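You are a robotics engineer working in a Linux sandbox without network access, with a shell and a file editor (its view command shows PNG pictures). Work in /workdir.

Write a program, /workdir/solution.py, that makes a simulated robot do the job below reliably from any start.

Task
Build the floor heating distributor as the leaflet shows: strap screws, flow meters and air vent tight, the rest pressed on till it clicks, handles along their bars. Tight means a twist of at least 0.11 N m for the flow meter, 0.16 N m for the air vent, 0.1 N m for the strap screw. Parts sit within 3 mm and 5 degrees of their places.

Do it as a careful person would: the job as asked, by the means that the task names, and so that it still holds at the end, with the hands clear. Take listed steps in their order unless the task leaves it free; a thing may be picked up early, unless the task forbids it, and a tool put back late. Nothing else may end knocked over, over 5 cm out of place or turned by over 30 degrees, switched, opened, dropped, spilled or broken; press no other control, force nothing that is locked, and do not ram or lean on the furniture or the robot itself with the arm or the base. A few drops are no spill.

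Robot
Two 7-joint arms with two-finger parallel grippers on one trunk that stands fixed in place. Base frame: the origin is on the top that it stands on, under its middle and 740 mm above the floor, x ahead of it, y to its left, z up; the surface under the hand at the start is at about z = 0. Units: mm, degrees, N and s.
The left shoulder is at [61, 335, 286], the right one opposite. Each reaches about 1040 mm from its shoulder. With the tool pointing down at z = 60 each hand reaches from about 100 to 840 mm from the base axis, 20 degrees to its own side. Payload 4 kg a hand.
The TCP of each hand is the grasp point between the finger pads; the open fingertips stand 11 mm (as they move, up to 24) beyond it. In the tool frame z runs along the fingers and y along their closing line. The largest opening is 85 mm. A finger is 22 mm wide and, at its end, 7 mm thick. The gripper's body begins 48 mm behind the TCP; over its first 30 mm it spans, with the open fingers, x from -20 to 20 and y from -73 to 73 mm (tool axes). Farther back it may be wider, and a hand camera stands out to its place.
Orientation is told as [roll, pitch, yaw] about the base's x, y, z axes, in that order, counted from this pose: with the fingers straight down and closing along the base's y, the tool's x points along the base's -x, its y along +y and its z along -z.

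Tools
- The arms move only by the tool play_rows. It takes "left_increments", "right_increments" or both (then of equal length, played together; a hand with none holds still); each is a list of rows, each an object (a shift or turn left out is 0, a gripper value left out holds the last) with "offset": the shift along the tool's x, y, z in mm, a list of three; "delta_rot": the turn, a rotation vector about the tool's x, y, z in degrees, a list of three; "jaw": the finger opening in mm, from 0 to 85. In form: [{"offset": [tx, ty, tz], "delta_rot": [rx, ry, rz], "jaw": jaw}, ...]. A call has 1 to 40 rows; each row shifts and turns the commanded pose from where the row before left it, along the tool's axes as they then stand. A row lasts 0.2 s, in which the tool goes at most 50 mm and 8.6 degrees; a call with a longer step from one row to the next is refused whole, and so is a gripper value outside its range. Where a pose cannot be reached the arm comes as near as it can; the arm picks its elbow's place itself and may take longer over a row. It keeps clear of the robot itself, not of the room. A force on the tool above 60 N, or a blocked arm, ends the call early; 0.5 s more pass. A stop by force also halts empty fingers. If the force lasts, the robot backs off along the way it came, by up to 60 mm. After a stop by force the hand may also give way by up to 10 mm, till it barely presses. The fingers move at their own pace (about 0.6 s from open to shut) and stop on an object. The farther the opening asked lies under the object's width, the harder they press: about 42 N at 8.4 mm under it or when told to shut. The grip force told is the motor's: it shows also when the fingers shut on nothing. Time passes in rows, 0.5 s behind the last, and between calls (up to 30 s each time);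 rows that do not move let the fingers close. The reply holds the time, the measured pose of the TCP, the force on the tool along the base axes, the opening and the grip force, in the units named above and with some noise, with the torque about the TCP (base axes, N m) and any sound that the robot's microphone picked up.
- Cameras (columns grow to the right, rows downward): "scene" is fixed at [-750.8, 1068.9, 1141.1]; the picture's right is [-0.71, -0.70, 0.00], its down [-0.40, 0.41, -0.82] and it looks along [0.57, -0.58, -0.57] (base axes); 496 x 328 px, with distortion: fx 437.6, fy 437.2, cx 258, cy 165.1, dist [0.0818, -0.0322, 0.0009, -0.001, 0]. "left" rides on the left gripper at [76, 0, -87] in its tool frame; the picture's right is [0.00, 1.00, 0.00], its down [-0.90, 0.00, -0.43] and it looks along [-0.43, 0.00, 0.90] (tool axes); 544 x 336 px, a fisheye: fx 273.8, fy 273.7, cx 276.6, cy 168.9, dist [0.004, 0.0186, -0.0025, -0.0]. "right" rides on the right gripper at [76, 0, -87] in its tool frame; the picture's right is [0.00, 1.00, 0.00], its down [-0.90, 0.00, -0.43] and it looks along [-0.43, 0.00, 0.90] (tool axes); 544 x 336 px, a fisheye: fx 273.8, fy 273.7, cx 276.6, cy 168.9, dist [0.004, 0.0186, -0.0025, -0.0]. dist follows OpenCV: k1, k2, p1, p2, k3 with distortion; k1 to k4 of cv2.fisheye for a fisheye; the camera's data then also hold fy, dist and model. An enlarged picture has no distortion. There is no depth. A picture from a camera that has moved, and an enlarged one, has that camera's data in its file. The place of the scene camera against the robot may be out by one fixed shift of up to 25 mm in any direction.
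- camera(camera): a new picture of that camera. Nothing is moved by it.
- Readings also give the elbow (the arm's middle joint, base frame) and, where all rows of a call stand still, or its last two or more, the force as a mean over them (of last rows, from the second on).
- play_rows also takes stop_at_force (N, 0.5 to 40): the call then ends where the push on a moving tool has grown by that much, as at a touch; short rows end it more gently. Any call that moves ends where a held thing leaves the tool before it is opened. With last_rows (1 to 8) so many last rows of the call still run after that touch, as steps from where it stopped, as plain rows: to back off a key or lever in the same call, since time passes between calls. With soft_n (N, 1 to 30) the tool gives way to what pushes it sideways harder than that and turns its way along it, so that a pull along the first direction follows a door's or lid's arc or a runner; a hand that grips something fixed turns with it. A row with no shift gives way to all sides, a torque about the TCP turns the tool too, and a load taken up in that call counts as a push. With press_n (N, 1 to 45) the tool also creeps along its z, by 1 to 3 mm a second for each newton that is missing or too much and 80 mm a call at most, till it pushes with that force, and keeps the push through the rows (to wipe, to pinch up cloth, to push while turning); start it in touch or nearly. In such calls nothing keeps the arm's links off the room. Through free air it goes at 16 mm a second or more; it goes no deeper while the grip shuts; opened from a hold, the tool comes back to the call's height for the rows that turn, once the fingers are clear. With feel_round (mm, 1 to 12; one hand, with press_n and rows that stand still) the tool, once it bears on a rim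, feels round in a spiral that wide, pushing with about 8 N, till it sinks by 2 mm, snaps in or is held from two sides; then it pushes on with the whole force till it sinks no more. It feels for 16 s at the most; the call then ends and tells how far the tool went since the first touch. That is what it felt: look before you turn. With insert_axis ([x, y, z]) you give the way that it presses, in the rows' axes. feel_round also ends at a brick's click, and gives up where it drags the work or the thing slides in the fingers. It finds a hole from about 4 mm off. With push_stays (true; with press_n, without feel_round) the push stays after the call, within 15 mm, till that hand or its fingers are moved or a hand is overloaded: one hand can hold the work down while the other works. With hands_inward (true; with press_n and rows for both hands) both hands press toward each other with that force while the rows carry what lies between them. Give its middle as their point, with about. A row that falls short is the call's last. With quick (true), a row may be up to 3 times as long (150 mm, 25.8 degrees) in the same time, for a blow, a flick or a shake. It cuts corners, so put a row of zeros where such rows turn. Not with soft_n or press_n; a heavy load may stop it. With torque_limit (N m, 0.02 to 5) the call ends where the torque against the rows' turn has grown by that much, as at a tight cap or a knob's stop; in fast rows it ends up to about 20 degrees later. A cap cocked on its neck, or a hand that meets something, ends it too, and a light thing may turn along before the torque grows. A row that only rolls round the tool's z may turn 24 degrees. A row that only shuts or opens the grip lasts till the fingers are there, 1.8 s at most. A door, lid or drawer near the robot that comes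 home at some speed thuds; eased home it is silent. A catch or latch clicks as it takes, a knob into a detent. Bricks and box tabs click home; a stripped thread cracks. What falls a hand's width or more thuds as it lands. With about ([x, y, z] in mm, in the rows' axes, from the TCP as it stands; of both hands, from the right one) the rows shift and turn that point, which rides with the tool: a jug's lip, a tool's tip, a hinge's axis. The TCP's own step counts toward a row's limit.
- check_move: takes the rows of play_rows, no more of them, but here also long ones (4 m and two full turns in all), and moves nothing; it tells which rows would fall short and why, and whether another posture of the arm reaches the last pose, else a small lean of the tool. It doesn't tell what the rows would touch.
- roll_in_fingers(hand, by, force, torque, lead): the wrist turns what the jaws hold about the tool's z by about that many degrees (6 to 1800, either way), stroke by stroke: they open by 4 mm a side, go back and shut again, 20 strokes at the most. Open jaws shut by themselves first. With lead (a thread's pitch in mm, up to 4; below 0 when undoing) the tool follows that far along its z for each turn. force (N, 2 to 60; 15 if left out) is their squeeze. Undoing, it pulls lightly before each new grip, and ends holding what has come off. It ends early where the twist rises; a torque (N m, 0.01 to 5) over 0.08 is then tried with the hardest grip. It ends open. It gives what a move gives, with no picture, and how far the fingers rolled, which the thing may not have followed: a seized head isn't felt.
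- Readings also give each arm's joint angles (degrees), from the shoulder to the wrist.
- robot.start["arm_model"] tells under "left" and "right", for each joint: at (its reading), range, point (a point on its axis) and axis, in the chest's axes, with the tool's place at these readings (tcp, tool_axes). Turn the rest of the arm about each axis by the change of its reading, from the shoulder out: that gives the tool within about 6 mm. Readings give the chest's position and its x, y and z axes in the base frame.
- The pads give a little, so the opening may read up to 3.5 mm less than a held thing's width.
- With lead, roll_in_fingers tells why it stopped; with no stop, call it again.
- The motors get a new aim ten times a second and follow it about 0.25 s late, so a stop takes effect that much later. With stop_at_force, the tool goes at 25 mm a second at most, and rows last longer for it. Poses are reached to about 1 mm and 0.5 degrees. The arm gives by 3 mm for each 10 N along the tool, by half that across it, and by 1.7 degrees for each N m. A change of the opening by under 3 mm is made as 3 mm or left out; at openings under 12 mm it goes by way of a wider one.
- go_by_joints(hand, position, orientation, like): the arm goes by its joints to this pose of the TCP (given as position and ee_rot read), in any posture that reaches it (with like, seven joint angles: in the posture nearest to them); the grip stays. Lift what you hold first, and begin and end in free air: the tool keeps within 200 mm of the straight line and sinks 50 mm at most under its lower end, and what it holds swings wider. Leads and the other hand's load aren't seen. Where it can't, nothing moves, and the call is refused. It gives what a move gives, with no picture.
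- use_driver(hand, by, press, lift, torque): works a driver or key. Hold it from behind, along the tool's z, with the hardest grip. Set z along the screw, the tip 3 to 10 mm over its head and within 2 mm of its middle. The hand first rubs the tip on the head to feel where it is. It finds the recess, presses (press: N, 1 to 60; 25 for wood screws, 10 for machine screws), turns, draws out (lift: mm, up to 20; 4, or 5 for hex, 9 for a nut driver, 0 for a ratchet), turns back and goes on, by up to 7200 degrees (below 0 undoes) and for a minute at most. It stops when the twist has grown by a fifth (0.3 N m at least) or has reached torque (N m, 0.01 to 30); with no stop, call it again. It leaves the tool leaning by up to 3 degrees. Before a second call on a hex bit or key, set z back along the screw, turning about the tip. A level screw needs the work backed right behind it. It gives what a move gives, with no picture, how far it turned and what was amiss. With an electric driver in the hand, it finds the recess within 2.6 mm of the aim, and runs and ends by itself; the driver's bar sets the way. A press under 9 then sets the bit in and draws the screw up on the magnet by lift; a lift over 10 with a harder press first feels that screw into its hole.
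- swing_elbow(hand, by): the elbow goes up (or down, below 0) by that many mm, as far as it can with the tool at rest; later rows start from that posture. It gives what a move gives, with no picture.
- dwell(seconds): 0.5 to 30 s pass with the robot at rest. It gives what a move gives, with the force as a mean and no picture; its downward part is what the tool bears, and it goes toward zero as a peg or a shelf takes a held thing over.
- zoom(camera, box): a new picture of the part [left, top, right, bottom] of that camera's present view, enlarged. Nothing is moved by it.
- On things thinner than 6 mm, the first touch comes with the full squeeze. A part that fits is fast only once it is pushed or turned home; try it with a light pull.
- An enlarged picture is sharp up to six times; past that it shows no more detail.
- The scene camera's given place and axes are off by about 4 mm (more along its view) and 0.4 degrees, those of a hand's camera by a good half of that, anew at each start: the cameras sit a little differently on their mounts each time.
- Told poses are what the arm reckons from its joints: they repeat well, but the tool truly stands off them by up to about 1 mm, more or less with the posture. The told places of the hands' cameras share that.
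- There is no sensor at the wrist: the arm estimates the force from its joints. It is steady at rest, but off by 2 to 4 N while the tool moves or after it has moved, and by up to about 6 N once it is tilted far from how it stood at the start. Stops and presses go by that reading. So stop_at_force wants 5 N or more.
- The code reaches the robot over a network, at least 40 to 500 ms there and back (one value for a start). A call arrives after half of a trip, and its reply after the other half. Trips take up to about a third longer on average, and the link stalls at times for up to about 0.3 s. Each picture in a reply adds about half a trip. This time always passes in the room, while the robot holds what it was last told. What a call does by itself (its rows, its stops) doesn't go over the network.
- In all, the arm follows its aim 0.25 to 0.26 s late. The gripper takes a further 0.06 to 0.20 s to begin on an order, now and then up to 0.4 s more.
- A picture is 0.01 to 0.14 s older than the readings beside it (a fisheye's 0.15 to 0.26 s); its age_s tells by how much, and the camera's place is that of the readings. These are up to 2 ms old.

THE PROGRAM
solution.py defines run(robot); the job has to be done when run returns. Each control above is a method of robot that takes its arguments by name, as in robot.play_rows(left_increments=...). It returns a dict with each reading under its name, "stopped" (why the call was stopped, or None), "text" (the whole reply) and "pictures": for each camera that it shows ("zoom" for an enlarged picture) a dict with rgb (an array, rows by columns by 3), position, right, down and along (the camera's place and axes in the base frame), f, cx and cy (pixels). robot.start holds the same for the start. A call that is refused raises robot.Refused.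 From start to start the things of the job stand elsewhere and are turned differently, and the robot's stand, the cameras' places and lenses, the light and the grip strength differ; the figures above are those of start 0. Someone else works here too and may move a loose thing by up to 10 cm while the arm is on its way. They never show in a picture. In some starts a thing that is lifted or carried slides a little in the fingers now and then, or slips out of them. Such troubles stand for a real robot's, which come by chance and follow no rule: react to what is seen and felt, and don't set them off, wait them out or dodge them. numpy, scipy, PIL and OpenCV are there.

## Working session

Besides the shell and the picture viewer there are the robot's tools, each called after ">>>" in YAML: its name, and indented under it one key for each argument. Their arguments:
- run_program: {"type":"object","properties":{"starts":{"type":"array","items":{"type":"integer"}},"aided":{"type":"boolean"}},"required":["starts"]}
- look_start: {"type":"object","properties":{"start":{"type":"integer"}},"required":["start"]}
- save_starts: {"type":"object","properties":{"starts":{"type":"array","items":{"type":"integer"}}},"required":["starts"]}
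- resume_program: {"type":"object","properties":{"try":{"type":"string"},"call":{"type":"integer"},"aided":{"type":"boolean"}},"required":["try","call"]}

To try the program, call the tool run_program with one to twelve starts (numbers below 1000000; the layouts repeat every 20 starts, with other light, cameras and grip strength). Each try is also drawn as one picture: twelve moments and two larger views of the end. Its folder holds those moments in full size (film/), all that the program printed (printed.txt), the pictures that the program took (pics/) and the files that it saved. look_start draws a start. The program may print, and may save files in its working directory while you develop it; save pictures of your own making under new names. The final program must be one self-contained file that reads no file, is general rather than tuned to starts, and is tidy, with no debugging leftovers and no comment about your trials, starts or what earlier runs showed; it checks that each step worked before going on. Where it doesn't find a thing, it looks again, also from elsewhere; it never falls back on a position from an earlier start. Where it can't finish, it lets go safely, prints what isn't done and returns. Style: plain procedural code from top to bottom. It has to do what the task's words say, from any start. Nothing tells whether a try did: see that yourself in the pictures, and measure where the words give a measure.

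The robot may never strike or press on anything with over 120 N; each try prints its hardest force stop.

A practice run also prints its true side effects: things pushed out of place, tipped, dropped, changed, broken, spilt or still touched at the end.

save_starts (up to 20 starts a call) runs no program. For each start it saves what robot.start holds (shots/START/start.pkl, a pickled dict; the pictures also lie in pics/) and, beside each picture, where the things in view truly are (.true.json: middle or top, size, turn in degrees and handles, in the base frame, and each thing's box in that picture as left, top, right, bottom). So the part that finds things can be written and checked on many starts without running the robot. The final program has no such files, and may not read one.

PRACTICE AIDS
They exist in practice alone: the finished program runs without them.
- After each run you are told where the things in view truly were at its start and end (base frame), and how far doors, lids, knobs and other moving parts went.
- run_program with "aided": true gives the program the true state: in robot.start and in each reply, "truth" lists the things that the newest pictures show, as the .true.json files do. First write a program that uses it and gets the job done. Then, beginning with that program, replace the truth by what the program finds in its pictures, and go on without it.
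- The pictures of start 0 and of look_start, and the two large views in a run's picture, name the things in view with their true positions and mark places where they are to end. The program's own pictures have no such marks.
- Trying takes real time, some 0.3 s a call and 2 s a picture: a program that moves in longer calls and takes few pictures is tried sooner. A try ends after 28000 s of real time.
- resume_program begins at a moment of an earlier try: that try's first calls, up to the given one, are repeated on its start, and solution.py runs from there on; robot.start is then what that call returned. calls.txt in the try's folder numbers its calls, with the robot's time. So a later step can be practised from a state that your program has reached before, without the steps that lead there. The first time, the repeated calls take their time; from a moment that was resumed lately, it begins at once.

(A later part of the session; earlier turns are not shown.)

>>> run_program:
  starts: [1012,1013,1014,1015,1016,1017,1018,1019,1020,1021,1022,1023]
  aided: false

```text
start 1012: the program ran to its end; ended at 3558 s after 1302 calls; force stops 0; side effects: none; picture: runs/051_start1012/film.png
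truly, at the start (base frame, mm): flow bar middle [346.0, 95.0, 42.0], turned 0.0 degrees; return bar middle [346.0, -375.0, 42.0], turned 0.0 degrees; bracket strap middle [456.0, -41.0, 8.0], turned -154.0 degrees; bracket strap middle [461.0, -258.0, 8.0], turned 19.0 degrees; flow meter middle [164.0, -124.0, 10.0], turned 144.0 degrees; flow meter middle [586.0, 186.0, 10.0], turned 17.0 degrees; flow meter middle [255.0, 327.0, 10.0], turned -93.0 degrees; lock ring middle [127.0, -46.0, 8.0], turned -170.0 degrees; lock ring middle [342.0, 268.0, 8.0], turned 22.0 degrees; lock ring middle [517.0, 237.0, 8.0], turned -115.0 degrees; valve actuator middle [21.0, -444.0, 20.0], turned -177.0 degrees; valve actuator middle [263.0, -452.0, 20.0], turned -19.0 degrees; valve actuator middle [158.0, -552.0, 20.0], turned -23.0 degrees; red valve handle middle [71.0, 145.0, 11.0], turned -84.0 degrees; blue valve handle middle [121.0, -449.0, 11.0], turned 130.0 degrees; strap screw middle [254.0, 218.0, 4.0], turned 98.0 degrees
truly, at the end (base frame, mm): flow bar middle [372.0, -131.0, 56.0], turned -90.0 degrees; return bar middle [268.0, -132.0, 56.0], turned -90.0 degrees; bracket strap middle [319.0, -48.0, 72.0], turned -90.0 degrees; bracket strap middle [320.0, -233.0, 72.0], turned 90.0 degrees; flow meter middle [372.0, -90.0, 107.0], turned 153.0 degrees; flow meter middle [372.0, -140.0, 107.0], turned 109.0 degrees; flow meter middle [372.0, -190.0, 107.0], turned -147.0 degrees; lock ring middle [372.0, -90.0, 96.0], turned -168.0 degrees; lock ring middle [372.0, -190.0, 96.0], turned -47.0 degrees; lock ring middle [372.0, -140.0, 96.0], turned -176.0 degrees; valve actuator middle [268.0, -141.0, 102.0], turned -38.0 degrees; valve actuator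 middle [269.0, -91.0, 102.0], turned -104.0 degrees; valve actuator middle [268.0, -191.0, 102.0], turned -165.0 degrees; red valve handle middle [372.0, 2.0, 95.0], turned -90.0 degrees; blue valve handle middle [269.0, 1.0, 95.0], turned -90.0 degrees; strap screw middle [320.0, -48.0, 74.0], turned 107.0 degrees
the distributor is built

start 1013: the program ran to its end; ended at 2827 s after 1251 calls; force stops 0; side effects: none; picture: runs/051_start1013/film.png
truly, at the start (base frame, mm): flow bar middle [346.0, 195.0, 42.0], turned 0.0 degrees; return bar middle [380.0, -329.0, 36.0], turned 173.0 degrees; bracket strap middle [190.0, 89.0, 8.0], turned 151.0 degrees; bracket strap middle [474.0, -143.0, 8.0], turned 9.0 degrees; flow meter middle [477.0, 259.0, 10.0], turned 115.0 degrees; flow meter middle [209.0, 381.0, 10.0], turned -156.0 degrees; flow meter middle [484.0, 122.0, 10.0], turned 116.0 degrees; lock ring middle [103.0, 440.0, 8.0], turned -43.0 degrees; lock ring middle [447.0, 12.0, 8.0], turned -45.0 degrees; lock ring middle [294.0, 462.0, 8.0], turned 139.0 degrees; valve actuator middle [161.0, -115.0, 20.0], turned -45.0 degrees; valve actuator middle [481.0, -415.0, 20.0], turned 157.0 degrees; valve actuator middle [159.0, -218.0, 20.0], turned -154.0 degrees; red valve handle middle [157.0, 292.0, 11.0], turned 60.0 degrees; blue valve handle middle [225.0, -420.0, 11.0], turned -98.0 degrees; strap screw middle [554.0, 300.0, 4.0], turned 175.0 degrees
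truly, at the end (base frame, mm): flow bar middle [372.0, -32.0, 56.0], turned -90.0 degrees; return bar middle [269.0, -31.0, 56.0], turned -90.0 degrees; bracket strap middle [321.0, 52.0, 72.0], turned 90.0 degrees; bracket strap middle [321.0, -133.0, 72.0], turned -90.0 degrees; flow meter middle [372.0, -41.0, 107.0], turned -39.0 degrees; flow meter middle [372.0, -91.0, 107.0], turned -40.0 degrees; flow meter middle [372.0, 9.0, 107.0], turned -4.0 degrees; lock ring middle [372.0, -91.0, 96.0], turned -170.0 degrees; lock ring middle [372.0, 9.0, 96.0], turned -107.0 degrees; lock ring middle [372.0, -41.0, 96.0], turned 17.0 degrees; valve actuator middle [269.0, 10.0, 102.0], turned 151.0 degrees; valve actuator middle [269.0, -90.0, 102.0], turned -148.0 degrees; valve actuator middle [269.0, -40.0, 102.0], turned -24.0 degrees; red valve handle middle [372.0, 101.0, 95.0], turned -90.0 degrees; blue valve handle middle [269.0, 102.0, 95.0], turned -89.0 degrees; strap screw middle [320.0, 52.0, 74.0], turned 114.0 degrees
the distributor is built

start 1014: the program ran to its end; ended at 3089 s after 1324 calls; force stops 0; side effects: none; picture: runs/051_start1014/film.png
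truly, at the start (base frame, mm): flow bar middle [346.0, 95.0, 42.0], turned 0.0 degrees; return bar middle [346.0, -375.0, 42.0], turned 0.0 degrees; bracket strap middle [480.0, -48.0, 8.0], turned 165.0 degrees; bracket strap middle [461.0, -246.0, 8.0], turned -15.0 degrees; flow meter middle [54.0, 140.0, 10.0], turned 111.0 degrees; flow meter middle [533.0, 196.0, 10.0], turned 50.0 degrees; flow meter middle [321.0, 386.0, 10.0], turned -88.0 degrees; lock ring middle [447.0, 398.0, 8.0], turned 28.0 degrees; lock ring middle [199.0, 206.0, 8.0], turned 99.0 degrees; lock ring middle [437.0, 162.0, 8.0], turned -146.0 degrees; valve actuator middle [389.0, -448.0, 20.0], turned -1.0 degrees; valve actuator middle [90.0, -512.0, 20.0], turned -125.0 degrees; valve actuator middle [201.0, -279.0, 20.0], turned 63.0 degrees; red valve handle middle [317.0, 241.0, 11.0], turned 97.0 degrees; blue valve handle middle [221.0, -496.0, 11.0], turned -153.0 degrees; strap screw middle [142.0, 289.0, 4.0], turned 4.0 degrees
truly, at the end (base frame, mm): flow bar middle [372.0, -131.0, 56.0], turned -90.0 degrees; return bar middle [269.0, -132.0, 56.0], turned -90.0 degrees; bracket strap middle [319.0, -48.0, 72.0], turned 91.0 degrees; bracket strap middle [321.0, -232.0, 72.0], turned -90.0 degrees; flow meter middle [372.0, -140.0, 107.0], turned 18.0 degrees; flow meter middle [372.0, -90.0, 107.0], turned 152.0 degrees; flow meter middle [372.0, -190.0, 107.0], turned -71.0 degrees; lock ring middle [372.0, -190.0, 96.0], turned -62.0 degrees; lock ring middle [372.0, -140.0, 96.0], turned 101.0 degrees; lock ring middle [372.0, -90.0, 96.0], turned 176.0 degrees; valve actuator middle [269.0, -141.0, 102.0], turned 30.0 degrees; valve actuator middle [269.0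, -191.0, 102.0], turned -165.0 degrees; valve actuator middle [269.0, -91.0, 102.0], turned 135.0 degrees; red valve handle middle [372.0, 2.0, 95.0], turned 90.0 degrees; blue valve handle middle [269.0, 1.0, 95.0], turned -90.0 degrees; strap screw middle [320.0, -232.0, 74.0], turned -178.0 degrees
the screw is not where it was; trying again
the distributor is built

start 1015: the program ran to its end; ended at 3063 s after 1249 calls; force stops 0; side effects: none; picture: runs/051_start1015/film.png
truly, at the start (base frame, mm): flow bar middle [346.0, 395.0, 42.0], turned 0.0 degrees; return bar middle [346.0, -75.0, 42.0], turned 0.0 degrees; bracket strap middle [548.0, 460.0, 8.0], turned -84.0 degrees; bracket strap middle [368.0, -29.0, 8.0], turned 93.0 degrees; flow meter middle [504.0, 562.0, 10.0], turned 65.0 degrees; flow meter middle [535.0, 404.0, 10.0], turned -6.0 degrees; flow meter middle [350.0, 515.0, 10.0], turned 127.0 degrees; lock ring middle [540.0, 620.0, 8.0], turned 175.0 degrees; lock ring middle [196.0, 225.0, 8.0], turned 130.0 degrees; lock ring middle [454.0, 670.0, 8.0], turned -112.0 degrees; valve actuator middle [391.0, -210.0, 20.0], turned -40.0 degrees; valve actuator middle [99.0, -148.0, 20.0], turned -39.0 degrees; valve actuator middle [131.0, 131.0, 20.0], turned -130.0 degrees; red valve handle middle [274.0, 673.0, 11.0], turned 1.0 degrees; blue valve handle middle [258.0, -198.0, 11.0], turned 56.0 degrees; strap screw middle [281.0, 503.0, 4.0], turned -148.0 degrees
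truly, at the end (base frame, mm): flow bar middle [372.0, 169.0, 56.0], turned -90.0 degrees; return bar middle [269.0, 170.0, 56.0], turned -90.0 degrees; bracket strap middle [320.0, 253.0, 72.0], turned -90.0 degrees; bracket strap middle [321.0, 68.0, 72.0], turned 90.0 degrees; flow meter middle [372.0, 110.0, 107.0], turned -11.0 degrees; flow meter middle [372.0, 210.0, 107.0], turned 137.0 degrees; flow meter middle [372.0, 160.0, 107.0], turned -60.0 degrees; lock ring middle [372.0, 160.0, 96.0], turned 71.0 degrees; lock ring middle [372.0, 210.0, 96.0], turned 177.0 degrees; lock ring middle [372.0, 110.0, 96.0], turned 132.0 degrees; valve actuator middle [269.0, 111.0, 102.0], turned 29.0 degrees; valve actuator middle [269.0, 161.0, 102.0], turned 150.0 degrees; valve actuator middle [269.0, 211.0, 102.0], turned -120.0 degrees; red valve handle middle [372.0, 302.0, 95.0], turned -90.0 degrees; blue valve handle middle [268.0, 303.0, 95.0], turned 90.0 degrees; strap screw middle [320.0, 68.0, 74.0], turned 93.0 degrees
the distributor is built

start 1016: the program ran to its end; ended at 3539 s after 1348 calls; force stops 0; side effects: none; picture: runs/051_start1016/film.png
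truly, at the start (base frame, mm): flow bar middle [346.0, 295.0, 42.0], turned 0.0 degrees; return bar middle [346.0, -175.0, 42.0], turned 0.0 degrees; bracket strap middle [481.0, 184.0, 8.0], turned -8.0 degrees; bracket strap middle [455.0, -19.0, 8.0], turned 3.0 degrees; flow meter middle [203.0, 421.0, 10.0], turned -13.0 degrees; flow meter middle [344.0, 485.0, 10.0], turned 94.0 degrees; flow meter middle [155.0, 270.0, 10.0], turned -72.0 degrees; lock ring middle [361.0, 640.0, 8.0], turned 81.0 degrees; lock ring middle [427.0, 243.0, 8.0], turned 168.0 degrees; lock ring middle [358.0, 259.0, 8.0], turned 157.0 degrees; valve actuator middle [278.0, -420.0, 20.0], turned -11.0 degrees; valve actuator middle [515.0, -258.0, 20.0], turned -124.0 degrees; valve actuator middle [287.0, -258.0, 20.0], turned -81.0 degrees; red valve handle middle [51.0, 232.0, 11.0], turned -143.0 degrees; blue valve handle middle [414.0, -251.0, 11.0], turned -56.0 degrees; strap screw middle [374.0, 422.0, 4.0], turned 137.0 degrees
truly, at the end (base frame, mm): flow bar middle [372.0, 69.0, 56.0], turned -90.0 degrees; return bar middle [268.0, 68.0, 56.0], turned -90.0 degrees; bracket strap middle [319.0, 152.0, 72.0], turned 91.0 degrees; bracket strap middle [320.0, -33.0, 72.0], turned 90.0 degrees; flow meter middle [372.0, 60.0, 107.0], turned -101.0 degrees; flow meter middle [372.0, 10.0, 107.0], turned 167.0 degrees; flow meter middle [372.0, 110.0, 107.0], turned 77.0 degrees; lock ring middle [372.0, 10.0, 96.0], turned -43.0 degrees; lock ring middle [372.0, 110.0, 96.0], turned 29.0 degrees; lock ring middle [372.0, 60.0, 96.0], turned 173.0 degrees; valve actuator middle [268.0, 9.0, 102.0], turned -105.0 degrees; valve actuator middle [268.0, 59.0, 102.0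], turned -149.0 degrees; valve actuator middle [268.0, 109.0, 102.0], turned 151.0 degrees; red valve handle middle [372.0, 202.0, 95.0], turned -90.0 degrees; blue valve handle middle [268.0, 201.0, 95.0], turned 90.0 degrees; strap screw middle [320.0, 152.0, 74.0], turned -35.0 degrees
the right hand has no free way; trying again
the distributor is built

start 1017: the program ran to its end; ended at 3008 s after 1300 calls; force stops 0; side effects: none; picture: runs/051_start1017/film.png
truly, at the start (base frame, mm): flow bar middle [346.0, 295.0, 42.0], turned 0.0 degrees; return bar middle [346.0, -175.0, 42.0], turned 0.0 degrees; bracket strap middle [641.0, 401.0, 8.0], turned 144.0 degrees; bracket strap middle [457.0, 45.0, 8.0], turned 154.0 degrees; flow meter middle [137.0, 146.0, 10.0], turned 132.0 degrees; flow meter middle [254.0, 372.0, 10.0], turned 11.0 degrees; flow meter middle [254.0, 610.0, 10.0], turned 114.0 degrees; lock ring middle [527.0, 455.0, 8.0], turned -56.0 degrees; lock ring middle [414.0, 539.0, 8.0], turned 99.0 degrees; lock ring middle [231.0, 513.0, 8.0], turned 97.0 degrees; valve actuator middle [438.0, -325.0, 20.0], turned -134.0 degrees; valve actuator middle [316.0, -305.0, 20.0], turned 21.0 degrees; valve actuator middle [119.0, -141.0, 20.0], turned -176.0 degrees; red valve handle middle [292.0, 472.0, 11.0], turned -55.0 degrees; blue valve handle middle [178.0, -247.0, 11.0], turned 132.0 degrees; strap screw middle [482.0, 208.0, 4.0], turned 99.0 degrees
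truly, at the end (base frame, mm): flow bar middle [372.0, 68.0, 56.0], turned -90.0 degrees; return bar middle [268.0, 69.0, 56.0], turned -90.0 degrees; bracket strap middle [319.0, 152.0, 72.0], turned 90.0 degrees; bracket strap middle [320.0, -32.0, 72.0], turned -90.0 degrees; flow meter middle [372.0, 109.0, 107.0], turned -102.0 degrees; flow meter middle [372.0, 59.0, 107.0], turned 124.0 degrees; flow meter middle [372.0, 9.0, 107.0], turned 145.0 degrees; lock ring middle [372.0, 109.0, 96.0], turned -152.0 degrees; lock ring middle [372.0, 9.0, 96.0], turned -2.0 degrees; lock ring middle [372.0, 59.0, 96.0], turned -25.0 degrees; valve actuator middle [268.0, 10.0, 102.0], turned -143.0 degrees; valve actuator middle [268.0, 60.0, 102.0], turned 30.0 degrees; valve actuator middle [268.0, 110.0, 102.0], turned -35.0 degrees; red valve handle middle [372.0, 201.0, 95.0], turned -90.0 degrees; blue valve handle middle [268.0, 202.0, 95.0], turned 90.0 degrees; strap screw middle [320.0, -32.0, 74.0], turned 6.0 degrees
the distributor is built

start 1018: the program ran to its end; ended at 2982 s after 1252 calls; force stops 0; side effects: none; picture: runs/051_start1018/film.png
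truly, at the start (base frame, mm): flow bar middle [346.0, 195.0, 42.0], turned 0.0 degrees; return bar middle [346.0, -275.0, 42.0], turned 0.0 degrees; bracket strap middle [468.0, -109.0, 8.0], turned 156.0 degrees; bracket strap middle [187.0, -133.0, 8.0], turned 6.0 degrees; flow meter middle [145.0, 70.0, 10.0], turned -82.0 degrees; flow meter middle [596.0, 252.0, 10.0], turned 160.0 degrees; flow meter middle [244.0, 244.0, 10.0], turned -38.0 degrees; lock ring middle [386.0, 294.0, 8.0], turned 164.0 degrees; lock ring middle [435.0, 466.0, 8.0], turned 21.0 degrees; lock ring middle [224.0, 348.0, 8.0], turned -85.0 degrees; valve actuator middle [292.0, -523.0, 20.0], turned 25.0 degrees; valve actuator middle [219.0, -454.0, 20.0], turned -78.0 degrees; valve actuator middle [492.0, -364.0, 20.0], turned 159.0 degrees; red valve handle middle [179.0, 482.0, 11.0], turned 19.0 degrees; blue valve handle middle [375.0, -433.0, 11.0], turned -97.0 degrees; strap screw middle [134.0, 408.0, 4.0], turned -84.0 degrees
truly, at the end (base frame, mm): flow bar middle [372.0, -30.0, 56.0], turned -90.0 degrees; return bar middle [268.0, -31.0, 56.0], turned -90.0 degrees; bracket strap middle [321.0, 53.0, 72.0], turned 90.0 degrees; bracket strap middle [321.0, -132.0, 72.0], turned 91.0 degrees; flow meter middle [372.0, 11.0, 107.0], turned -144.0 degrees; flow meter middle [372.0, -89.0, 107.0], turned -34.0 degrees; flow meter middle [372.0, -39.0, 107.0], turned 60.0 degrees; lock ring middle [372.0, 11.0, 96.0], turned 91.0 degrees; lock ring middle [372.0, -89.0, 96.0], turned -62.0 degrees; lock ring middle [372.0, -39.0, 96.0], turned -79.0 degrees; valve actuator middle [269.0, -90.0, 102.0], turned 21.0 degrees; valve actuator middle [268.0, -40.0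, 102.0], turned -150.0 degrees; valve actuator middle [268.0, 10.0, 102.0], turned -145.0 degrees; red valve handle middle [372.0, 103.0, 95.0], turned -90.0 degrees; blue valve handle middle [268.0, 102.0, 95.0], turned 90.0 degrees; strap screw middle [320.0, 52.0, 74.0], turned -32.0 degrees
the distributor is built

start 1019: the program ran to its end; ended at 3051 s after 1273 calls; force stops 0; side effects: none; picture: runs/051_start1019/film.png
truly, at the start (base frame, mm): flow bar middle [346.0, 245.0, 42.0], turned 0.0 degrees; return bar middle [346.0, -225.0, 42.0], turned 0.0 degrees; bracket strap middle [477.0, 123.0, 8.0], turned -2.0 degrees; bracket strap middle [441.0, 57.0, 8.0], turned 0.0 degrees; flow meter middle [384.0, 432.0, 10.0], turned -121.0 degrees; flow meter middle [122.0, 16.0, 10.0], turned 174.0 degrees; flow meter middle [361.0, 524.0, 10.0], turned 34.0 degrees; lock ring middle [208.0, 519.0, 8.0], turned -25.0 degrees; lock ring middle [125.0, 99.0, 8.0], turned -51.0 degrees; lock ring middle [502.0, 301.0, 8.0], turned -41.0 degrees; valve actuator middle [87.0, -445.0, 20.0], turned 55.0 degrees; valve actuator middle [150.0, -65.0, 20.0], turned -104.0 degrees; valve actuator middle [307.0, -316.0, 20.0], turned -42.0 degrees; red valve handle middle [361.0, 321.0, 11.0], turned -130.0 degrees; blue valve handle middle [52.0, -220.0, 11.0], turned -161.0 degrees; strap screw middle [438.0, 171.0, 4.0], turned 114.0 degrees
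truly, at the end (base frame, mm): flow bar middle [372.0, 19.0, 56.0], turned -90.0 degrees; return bar middle [268.0, 19.0, 56.0], turned -90.0 degrees; bracket strap middle [319.0, 102.0, 72.0], turned 90.0 degrees; bracket strap middle [320.0, -82.0, 72.0], turned -90.0 degrees; flow meter middle [372.0, 10.0, 107.0], turned -13.0 degrees; flow meter middle [372.0, 60.0, 107.0], turned -41.0 degrees; flow meter middle [372.0, -40.0, 107.0], turned 138.0 degrees; lock ring middle [372.0, -40.0, 96.0], turned -177.0 degrees; lock ring middle [372.0, 60.0, 96.0], turned -45.0 degrees; lock ring middle [372.0, 10.0, 96.0], turned -121.0 degrees; valve actuator middle [268.0, -40.0, 102.0], turned -150.0 degrees; valve actuator middle [268.0, 60.0, 102.0], turned 150.0 degrees; valve actuator middle [268.0, 10.0, 102.0], turned 30.0 degrees; red valve handle middle [372.0, 152.0, 95.0], turned 91.0 degrees; blue valve handle middle [268.0, 152.0, 95.0], turned 90.0 degrees; strap screw middle [320.0, -82.0, 74.0], turned 77.0 degrees
the distributor is built

start 1020: the program ran to its end; ended at 3183 s after 1278 calls; force stops 0; side effects: none; picture: runs/051_start1020/film.png
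truly, at the start (base frame, mm): flow bar middle [175.0, 99.0, 36.0], turned -61.0 degrees; return bar middle [346.0, -275.0, 42.0], turned 0.0 degrees; bracket strap middle [428.0, 118.0, 8.0], turned -110.0 degrees; bracket strap middle [482.0, -115.0, 8.0], turned 8.0 degrees; flow meter middle [241.0, 284.0, 10.0], turned -1.0 degrees; flow meter middle [315.0, 339.0, 10.0], turned 84.0 degrees; flow meter middle [283.0, 422.0, 10.0], turned -78.0 degrees; lock ring middle [444.0, 500.0, 8.0], turned -90.0 degrees; lock ring middle [306.0, 520.0, 8.0], turned -89.0 degrees; lock ring middle [512.0, 243.0, 8.0], turned -26.0 degrees; valve actuator middle [433.0, -357.0, 20.0], turned 13.0 degrees; valve actuator middle [314.0, -391.0, 20.0], turned -123.0 degrees; valve actuator middle [285.0, -467.0, 20.0], turned -40.0 degrees; red valve handle middle [553.0, 415.0, 11.0], turned 56.0 degrees; blue valve handle middle [235.0, -347.0, 11.0], turned 152.0 degrees; strap screw middle [210.0, 392.0, 4.0], turned 113.0 degrees
truly, at the end (base frame, mm): flow bar middle [372.0, -32.0, 56.0], turned -90.0 degrees; return bar middle [269.0, -30.0, 56.0], turned -90.0 degrees; bracket strap middle [319.0, 53.0, 72.0], turned -90.0 degrees; bracket strap middle [321.0, -132.0, 72.0], turned -91.0 degrees; flow meter middle [372.0, 9.0, 107.0], turned 19.0 degrees; flow meter middle [372.0, -41.0, 107.0], turned 139.0 degrees; flow meter middle [372.0, -91.0, 107.0], turned -44.0 degrees; lock ring middle [372.0, -41.0, 96.0], turned 163.0 degrees; lock ring middle [372.0, -91.0, 96.0], turned 163.0 degrees; lock ring middle [372.0, 9.0, 96.0], turned -76.0 degrees; valve actuator middle [269.0, 11.0, 102.0], turned 30.0 degrees; valve actuator middle [269.0, -39.0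, 102.0], turned -150.0 degrees; valve actuator middle [269.0, -89.0, 102.0], turned 30.0 degrees; red valve handle middle [372.0, 101.0, 95.0], turned -90.0 degrees; blue valve handle middle [269.0, 103.0, 95.0], turned 90.0 degrees; strap screw middle [320.0, 52.0, 74.0], turned 119.0 degrees
the cap has moved; trying again
the cap is not where it was; trying again
the distributor is built

start 1021: the program ran to its end; ended at 2949 s after 1144 calls; force stops 0; side effects: hm gauge is still touched; picture: runs/051_start1021/film.png
truly, at the start (base frame, mm): flow bar middle [346.0, 395.0, 42.0], turned 0.0 degrees; return bar middle [312.0, -6.0, 31.0], turned 177.0 degrees; bracket strap middle [490.0, 235.0, 8.0], turned 2.0 degrees; bracket strap middle [475.0, 73.0, 8.0], turned -6.0 degrees; flow meter middle [439.0, 335.0, 10.0], turned 86.0 degrees; flow meter middle [353.0, 564.0, 10.0], turned 34.0 degrees; flow meter middle [126.0, 409.0, 10.0], turned -160.0 degrees; lock ring middle [242.0, 621.0, 8.0], turned -128.0 degrees; lock ring middle [321.0, 630.0, 8.0], turned -119.0 degrees; lock ring middle [170.0, 590.0, 8.0], turned -56.0 degrees; valve actuator middle [366.0, -181.0, 20.0], turned 63.0 degrees; valve actuator middle [158.0, 144.0, 20.0], turned -71.0 degrees; valve actuator middle [233.0, -374.0, 20.0], turned 38.0 degrees; red valve handle middle [648.0, 473.0, 11.0], turned -76.0 degrees; blue valve handle middle [270.0, -268.0, 11.0], turned -69.0 degrees; strap screw middle [349.0, 343.0, 4.0], turned -48.0 degrees
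truly, at the end (base frame, mm): flow bar middle [372.0, 169.0, 56.0], turned -90.0 degrees; return bar middle [269.0, 168.0, 56.0], turned -90.0 degrees; bracket strap middle [319.0, 252.0, 72.0], turned 90.0 degrees; bracket strap middle [319.0, 67.0, 72.0], turned 90.0 degrees; flow meter middle [372.0, 210.0, 107.0], turned -80.0 degrees; flow meter middle [372.0, 110.0, 107.0], turned 124.0 degrees; flow meter middle [372.0, 160.0, 107.0], turned -12.0 degrees; lock ring middle [372.0, 110.0, 96.0], turned 96.0 degrees; lock ring middle [372.0, 210.0, 96.0], turned 117.0 degrees; lock ring middle [372.0, 160.0, 96.0], turned 168.0 degrees; valve actuator middle [269.0, 159.0, 102.0], turned 30.0 degrees; valve actuator middle [269.0, 209.0, 102.0], turned -121.0 degrees; valve actuator middle [269.0, 109.0, 102.0], turned -104.0 degrees; red valve handle middle [648.0, 473.0, 11.0], turned -76.0 degrees; blue valve handle middle [270.0, -268.0, 11.0], turned -69.0 degrees; strap screw middle [320.0, 68.0, 74.0], turned 24.0 degrees
the left hand fell short; trying again
stopping, since the left hand fell short
the right hand fell short
the left hand fell short
the left hand fell short
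not done: thermometer, air vent, cap, blue handle, red handle

start 1022: the program ran to its end; ended at 3423 s after 1305 calls; force stops 0; side effects: none; picture: runs/051_start1022/film.png
truly, at the start (base frame, mm): flow bar middle [381.0, 390.0, 20.0], turned 160.0 degrees; return bar middle [346.0, -175.0, 42.0], turned 0.0 degrees; bracket strap middle [487.0, 171.0, 8.0], turned -4.0 degrees; bracket strap middle [131.0, 79.0, 8.0], turned 154.0 degrees; flow meter middle [300.0, 256.0, 10.0], turned 60.0 degrees; flow meter middle [440.0, 153.0, 10.0], turned 71.0 degrees; flow meter middle [311.0, 581.0, 10.0], turned 18.0 degrees; lock ring middle [322.0, 510.0, 8.0], turned -65.0 degrees; lock ring middle [207.0, 83.0, 8.0], turned 111.0 degrees; lock ring middle [415.0, 465.0, 8.0], turned 13.0 degrees; valve actuator middle [313.0, -353.0, 20.0], turned -65.0 degrees; valve actuator middle [285.0, -256.0, 20.0], turned 112.0 degrees; valve actuator middle [394.0, -324.0, 20.0], turned -66.0 degrees; red valve handle middle [192.0, 201.0, 11.0], turned -138.0 degrees; blue valve handle middle [201.0, -449.0, 11.0], turned 79.0 degrees; strap screw middle [294.0, 527.0, 4.0], turned 52.0 degrees
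truly, at the end (base frame, mm): flow bar middle [372.0, 69.0, 56.0], turned -90.0 degrees; return bar middle [268.0, 68.0, 56.0], turned -90.0 degrees; bracket strap middle [320.0, 152.0, 72.0], turned 90.0 degrees; bracket strap middle [319.0, -33.0, 72.0], turned 90.0 degrees; flow meter middle [372.0, 60.0, 107.0], turned -155.0 degrees; flow meter middle [372.0, 110.0, 107.0], turned 85.0 degrees; flow meter middle [372.0, 10.0, 107.0], turned 123.0 degrees; lock ring middle [372.0, 10.0, 96.0], turned -174.0 degrees; lock ring middle [372.0, 110.0, 96.0], turned -169.0 degrees; lock ring middle [372.0, 60.0, 96.0], turned -74.0 degrees; valve actuator middle [268.0, 9.0, 102.0], turned 29.0 degrees; valve actuator middle [268.0, 109.0, 102.0], turned -29.0 degrees; valve actuator middle [268.0, 59.0, 102.0], turned 30.0 degrees; red valve handle middle [372.0, 202.0, 95.0], turned -90.0 degrees; strap screw middle [320.0, 152.0, 74.0], turned 107.0 degrees; strap screw middle [320.0, -32.0, 74.0], turned 102.0 degrees
the distributor is built

start 1023: the program ran to its end; ended at 3093 s after 1312 calls; force stops 0; side effects: none; picture: runs/051_start1023/film.png
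truly, at the start (base frame, mm): flow bar middle [324.0, 284.0, 42.0], turned 1.0 degrees; return bar middle [346.0, -175.0, 42.0], turned 0.0 degrees; bracket strap middle [609.0, 376.0, 8.0], turned -155.0 degrees; bracket strap middle [577.0, -277.0, 8.0], turned -89.0 degrees; flow meter middle [439.0, 547.0, 10.0], turned 47.0 degrees; flow meter middle [301.0, 623.0, 10.0], turned 76.0 degrees; flow meter middle [485.0, 354.0, 10.0], turned 92.0 degrees; lock ring middle [133.0, 492.0, 8.0], turned -138.0 degrees; lock ring middle [515.0, 552.0, 8.0], turned -90.0 degrees; lock ring middle [335.0, 482.0, 8.0], turned 42.0 degrees; valve actuator middle [198.0, -1.0, 20.0], turned 78.0 degrees; valve actuator middle [184.0, -75.0, 20.0], turned -176.0 degrees; valve actuator middle [279.0, -318.0, 20.0], turned -99.0 degrees; red valve handle middle [251.0, 486.0, 11.0], turned -153.0 degrees; blue valve handle middle [133.0, -61.0, 11.0], turned -69.0 degrees; strap screw middle [532.0, 418.0, 4.0], turned 173.0 degrees
truly, at the end (base frame, mm): flow bar middle [372.0, 69.0, 56.0], turned -90.0 degrees; return bar middle [269.0, 68.0, 56.0], turned -90.0 degrees; bracket strap middle [320.0, 152.0, 72.0], turned -90.0 degrees; bracket strap middle [319.0, -32.0, 72.0], turned -90.0 degrees; flow meter middle [372.0, 60.0, 107.0], turned 123.0 degrees; flow meter middle [372.0, 10.0, 107.0], turned 139.0 degrees; flow meter middle [372.0, 110.0, 107.0], turned -94.0 degrees; lock ring middle [372.0, 60.0, 96.0], turned 87.0 degrees; lock ring middle [372.0, 10.0, 96.0], turned 162.0 degrees; lock ring middle [372.0, 110.0, 96.0], turned -63.0 degrees; valve actuator middle [269.0, 109.0, 102.0], turned 60.0 degrees; valve actuator middle [269.0, 59.0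, 102.0], turned -98.0 degrees; valve actuator middle [269.0, 9.0, 102.0], turned 151.0 degrees; red valve handle middle [372.0, 202.0, 95.0], turned 90.0 degrees; blue valve handle middle [268.0, 201.0, 95.0], turned -90.0 degrees; strap screw middle [320.0, 152.0, 74.0], turned -66.0 degrees
the distributor is built
```

```bash
cd /workdir; cat lg.sh; tail -45 runs/051_start1021/log.txt | cut -c1-260
```

```text
#!/bin/sh
# usage: ./lg.sh run_dir_prefix [from_time]
sed -e 's/\(left\|right\) joints allow a turn about the tool.s z of: \[[^]]*\]\( | \)\?//g' -e 's/the force on the tool changed by as much as was asked.*/touch/' runs/$1/log.txt | grep -v '> play_rows {[^}]*} *$' | grep -v 'touch$' | awk -v t=${2:-0} -v u=${3:-99999} '$1>=t && $1<=u' | cut -c1-${W:-200} | grep -v '   flat 0' | uniq -f2
2880 #1088   down actuator [-0.0, -0.2, 1.5]
2884 #1089     > play_rows {'press_n': 28} heard: snap
2886 #1091   pushed actuator [-0.1, -0.5, 0.2]
2893 #1096     > play_rows {'stop_at_force': 5} stopped in row 5 (left hand): touch
2894 #1097   top actuator 0.2 force 0 snapped True
2894 #1097 done actuator
2900 #1101   measure thermometer [79.0, -191.5, 13.3] 0.85 0.77 
2900 #1101 pick thermometer left [79.0, -192.0, 13.0] cost 0.1 tilt 0 True 0
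2907 #1106   flat 0.76 propped 0.76 [-0.1, 0.1, -0.4] 0.4
2907 #1106   measure thermometer [78.8, -191.8, 13.3] 0.74 0.76 
2914 #1109   grip left 39.9 of 40
2916 #1112   hold thermometer moved 0.5 edges 0.71 w 39.9 [-0.2, 0.3, 0.6][0.0, -0.3, 0.0] 
2918 #1113     > play_rows {} left hand out of reach, approached as far as the arm can: row 1 (row 1: the arm would meet the other arm; short by 5.0 mm and 0.0 degrees)
2919 #1114     > play_rows {} left hand out of reach, approached as far as the arm can: row 1 (row 1: the arm would meet the other arm; short by 4.0 mm and 0.0 degrees)
2920 #1115     > play_rows {} left hand out of reach, approached as far as the arm can: row 1 (row 1: the arm would meet the other arm; short by 4.0 mm and 0.0 degrees)
2921 #1116     > play_rows {} left hand out of reach, approached as far as the arm can: row 1 (row 1: the arm would meet the other arm; short by 4.0 mm and 0.0 degrees)
2922 #1117     > play_rows {} left hand out of reach, approached as far as the arm can: row 1 (row 1: the arm would meet the other arm; short by 4.0 mm and 0.0 degrees)
2922 #1117 short left [0.1, 0.1, -4.3] 4.327769594363724 [87.8, 42.6, 0.0, 88.6, -0.1, 48.7, -27.8] [0.5, 0.3, -2.9]
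2922 #1117 trouble the left hand fell short
2926 #1120     > play_rows {} left hand out of reach, approached as far as the arm can: row 1 (row 1: the arm would meet the other arm; short by 37.0 mm and 0.0 degrees)
2927 #1121     > play_rows {} left hand out of reach, approached as far as the arm can: row 1 (row 1: the arm would meet the other arm; short by 37.0 mm and 0.0 degrees)
2928 #1122     > play_rows {} left hand out of reach, approached as far as the arm can: row 1 (row 1: the arm would meet the other arm; short by 37.0 mm and 0.0 degrees)
2929 #1123     > play_rows {} left hand out of reach, approached as far as the arm can: row 1 (row 1: the arm would meet the other arm; short by 37.0 mm and 0.0 degrees)
2930 #1124     > play_rows {} left hand out of reach, approached as far as the arm can: row 1 (row 1: the arm would meet the other arm; short by 37.0 mm and 0.0 degrees)
2930 #1124 short left [0.0, 0.0, -146.8] 146.79620488774086 [87.8, 42.6, 0.0, 88.6, -0.1, 48.7, -27.8] [0.5, 0.3, -2.9]
2933 #1126     > play_rows {} right hand out of reach, approached as far as the arm can: row 4 (row 4: joint 6 at its end (1 is at the shoulder); short by 8.0 mm and 0.0 degrees)
2934 #1127     > play_rows {} right hand out of reach, approached as far as the arm can: row 1 (row 1: joint 6 at its end (1 is at the shoulder); short by 16.0 mm and 0.0 degrees)
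2935 #1128     > play_rows {} right hand out of reach, approached as far as the arm can: row 1 (row 1: joint 6 at its end (1 is at the shoulder); short by 16.0 mm and 0.0 degrees)
2936 #1129     > play_rows {} right hand out of reach, approached as far as the arm can: row 1 (row 1: joint 6 at its end (1 is at the shoulder); short by 24.0 mm and 0.0 degrees)
2937 #1130     > play_rows {} right hand out of reach, approached as far as the arm can: row 1 (row 1: joint 6 at its end (1 is at the shoulder); short by 23.0 mm and 0.0 degrees)
2937 #1130 short right [-1.0, 0.1, -47.6] 47.61060806164948 [-48.2, 8.1, -0.7, 53.5, 0.2, 117.8, 0.5] [0.2, -1.6, -0.9]
2940 #1131 aside thermometer [160.0, -60.0, 35.0]
2941 #1132     > play_rows {} left hand out of reach, approached as far as the arm can: row 1 (row 1: the arm would meet the other arm; short by 34.0 mm and 0.0 degrees)
2942 #1133     > play_rows {} left hand out of reach, approached as far as the arm can: row 1 (row 1: the arm would meet the other arm; short by 36.0 mm and 0.0 degrees)
2942 #1134     > play_rows {} left hand out of reach, approached as far as the arm can: row 1 (row 1: the arm would meet the other arm; short by 36.0 mm and 0.0 degrees)
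2943 #1135     > play_rows {} left hand out of reach, approached as far as the arm can: row 1 (row 1: the arm would meet the other arm; short by 36.0 mm and 0.0 degrees)
2944 #1136     > play_rows {} left hand out of reach, approached as far as the arm can: row 1 (row 1: the arm would meet the other arm; short by 36.0 mm and 0.0 degrees)
2944 #1136 short left [0.0, 0.0, -143.9] 143.89620488774085 [87.8, 42.4, 0.0, 88.4, -0.1, 49.1, -27.8] [0.7, -0.2, -2.4]
2945 #1137     > play_rows {} left hand out of reach, approached as far as the arm can: row 1 (row 1: the arm would meet the other arm; short by 36.0 mm and 0.0 degrees)
2946 #1138     > play_rows {} left hand out of reach, approached as far as the arm can: row 1 (row 1: the arm would meet the other arm; short by 36.0 mm and 0.0 degrees)
2947 #1139     > play_rows {} left hand out of reach, approached as far as the arm can: row 1 (row 1: the arm would meet the other arm; short by 36.0 mm and 0.0 degrees)
2948 #1140     > play_rows {} left hand out of reach, approached as far as the arm can: row 1 (row 1: the arm would meet the other arm; short by 36.0 mm and 0.0 degrees)
2949 #1141     > play_rows {} left hand out of reach, approached as far as the arm can: row 1 (row 1: the arm would meet the other arm; short by 36.0 mm and 0.0 degrees)
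2949 #1141 short left [0.0, 0.0, -143.9] 143.89620488774085 [87.8, 42.4, 0.0, 88.4, -0.1, 49.1, -27.8] [0.8, -0.2, -2.4]
2949 #1141 end cpu 93 rss 331
```

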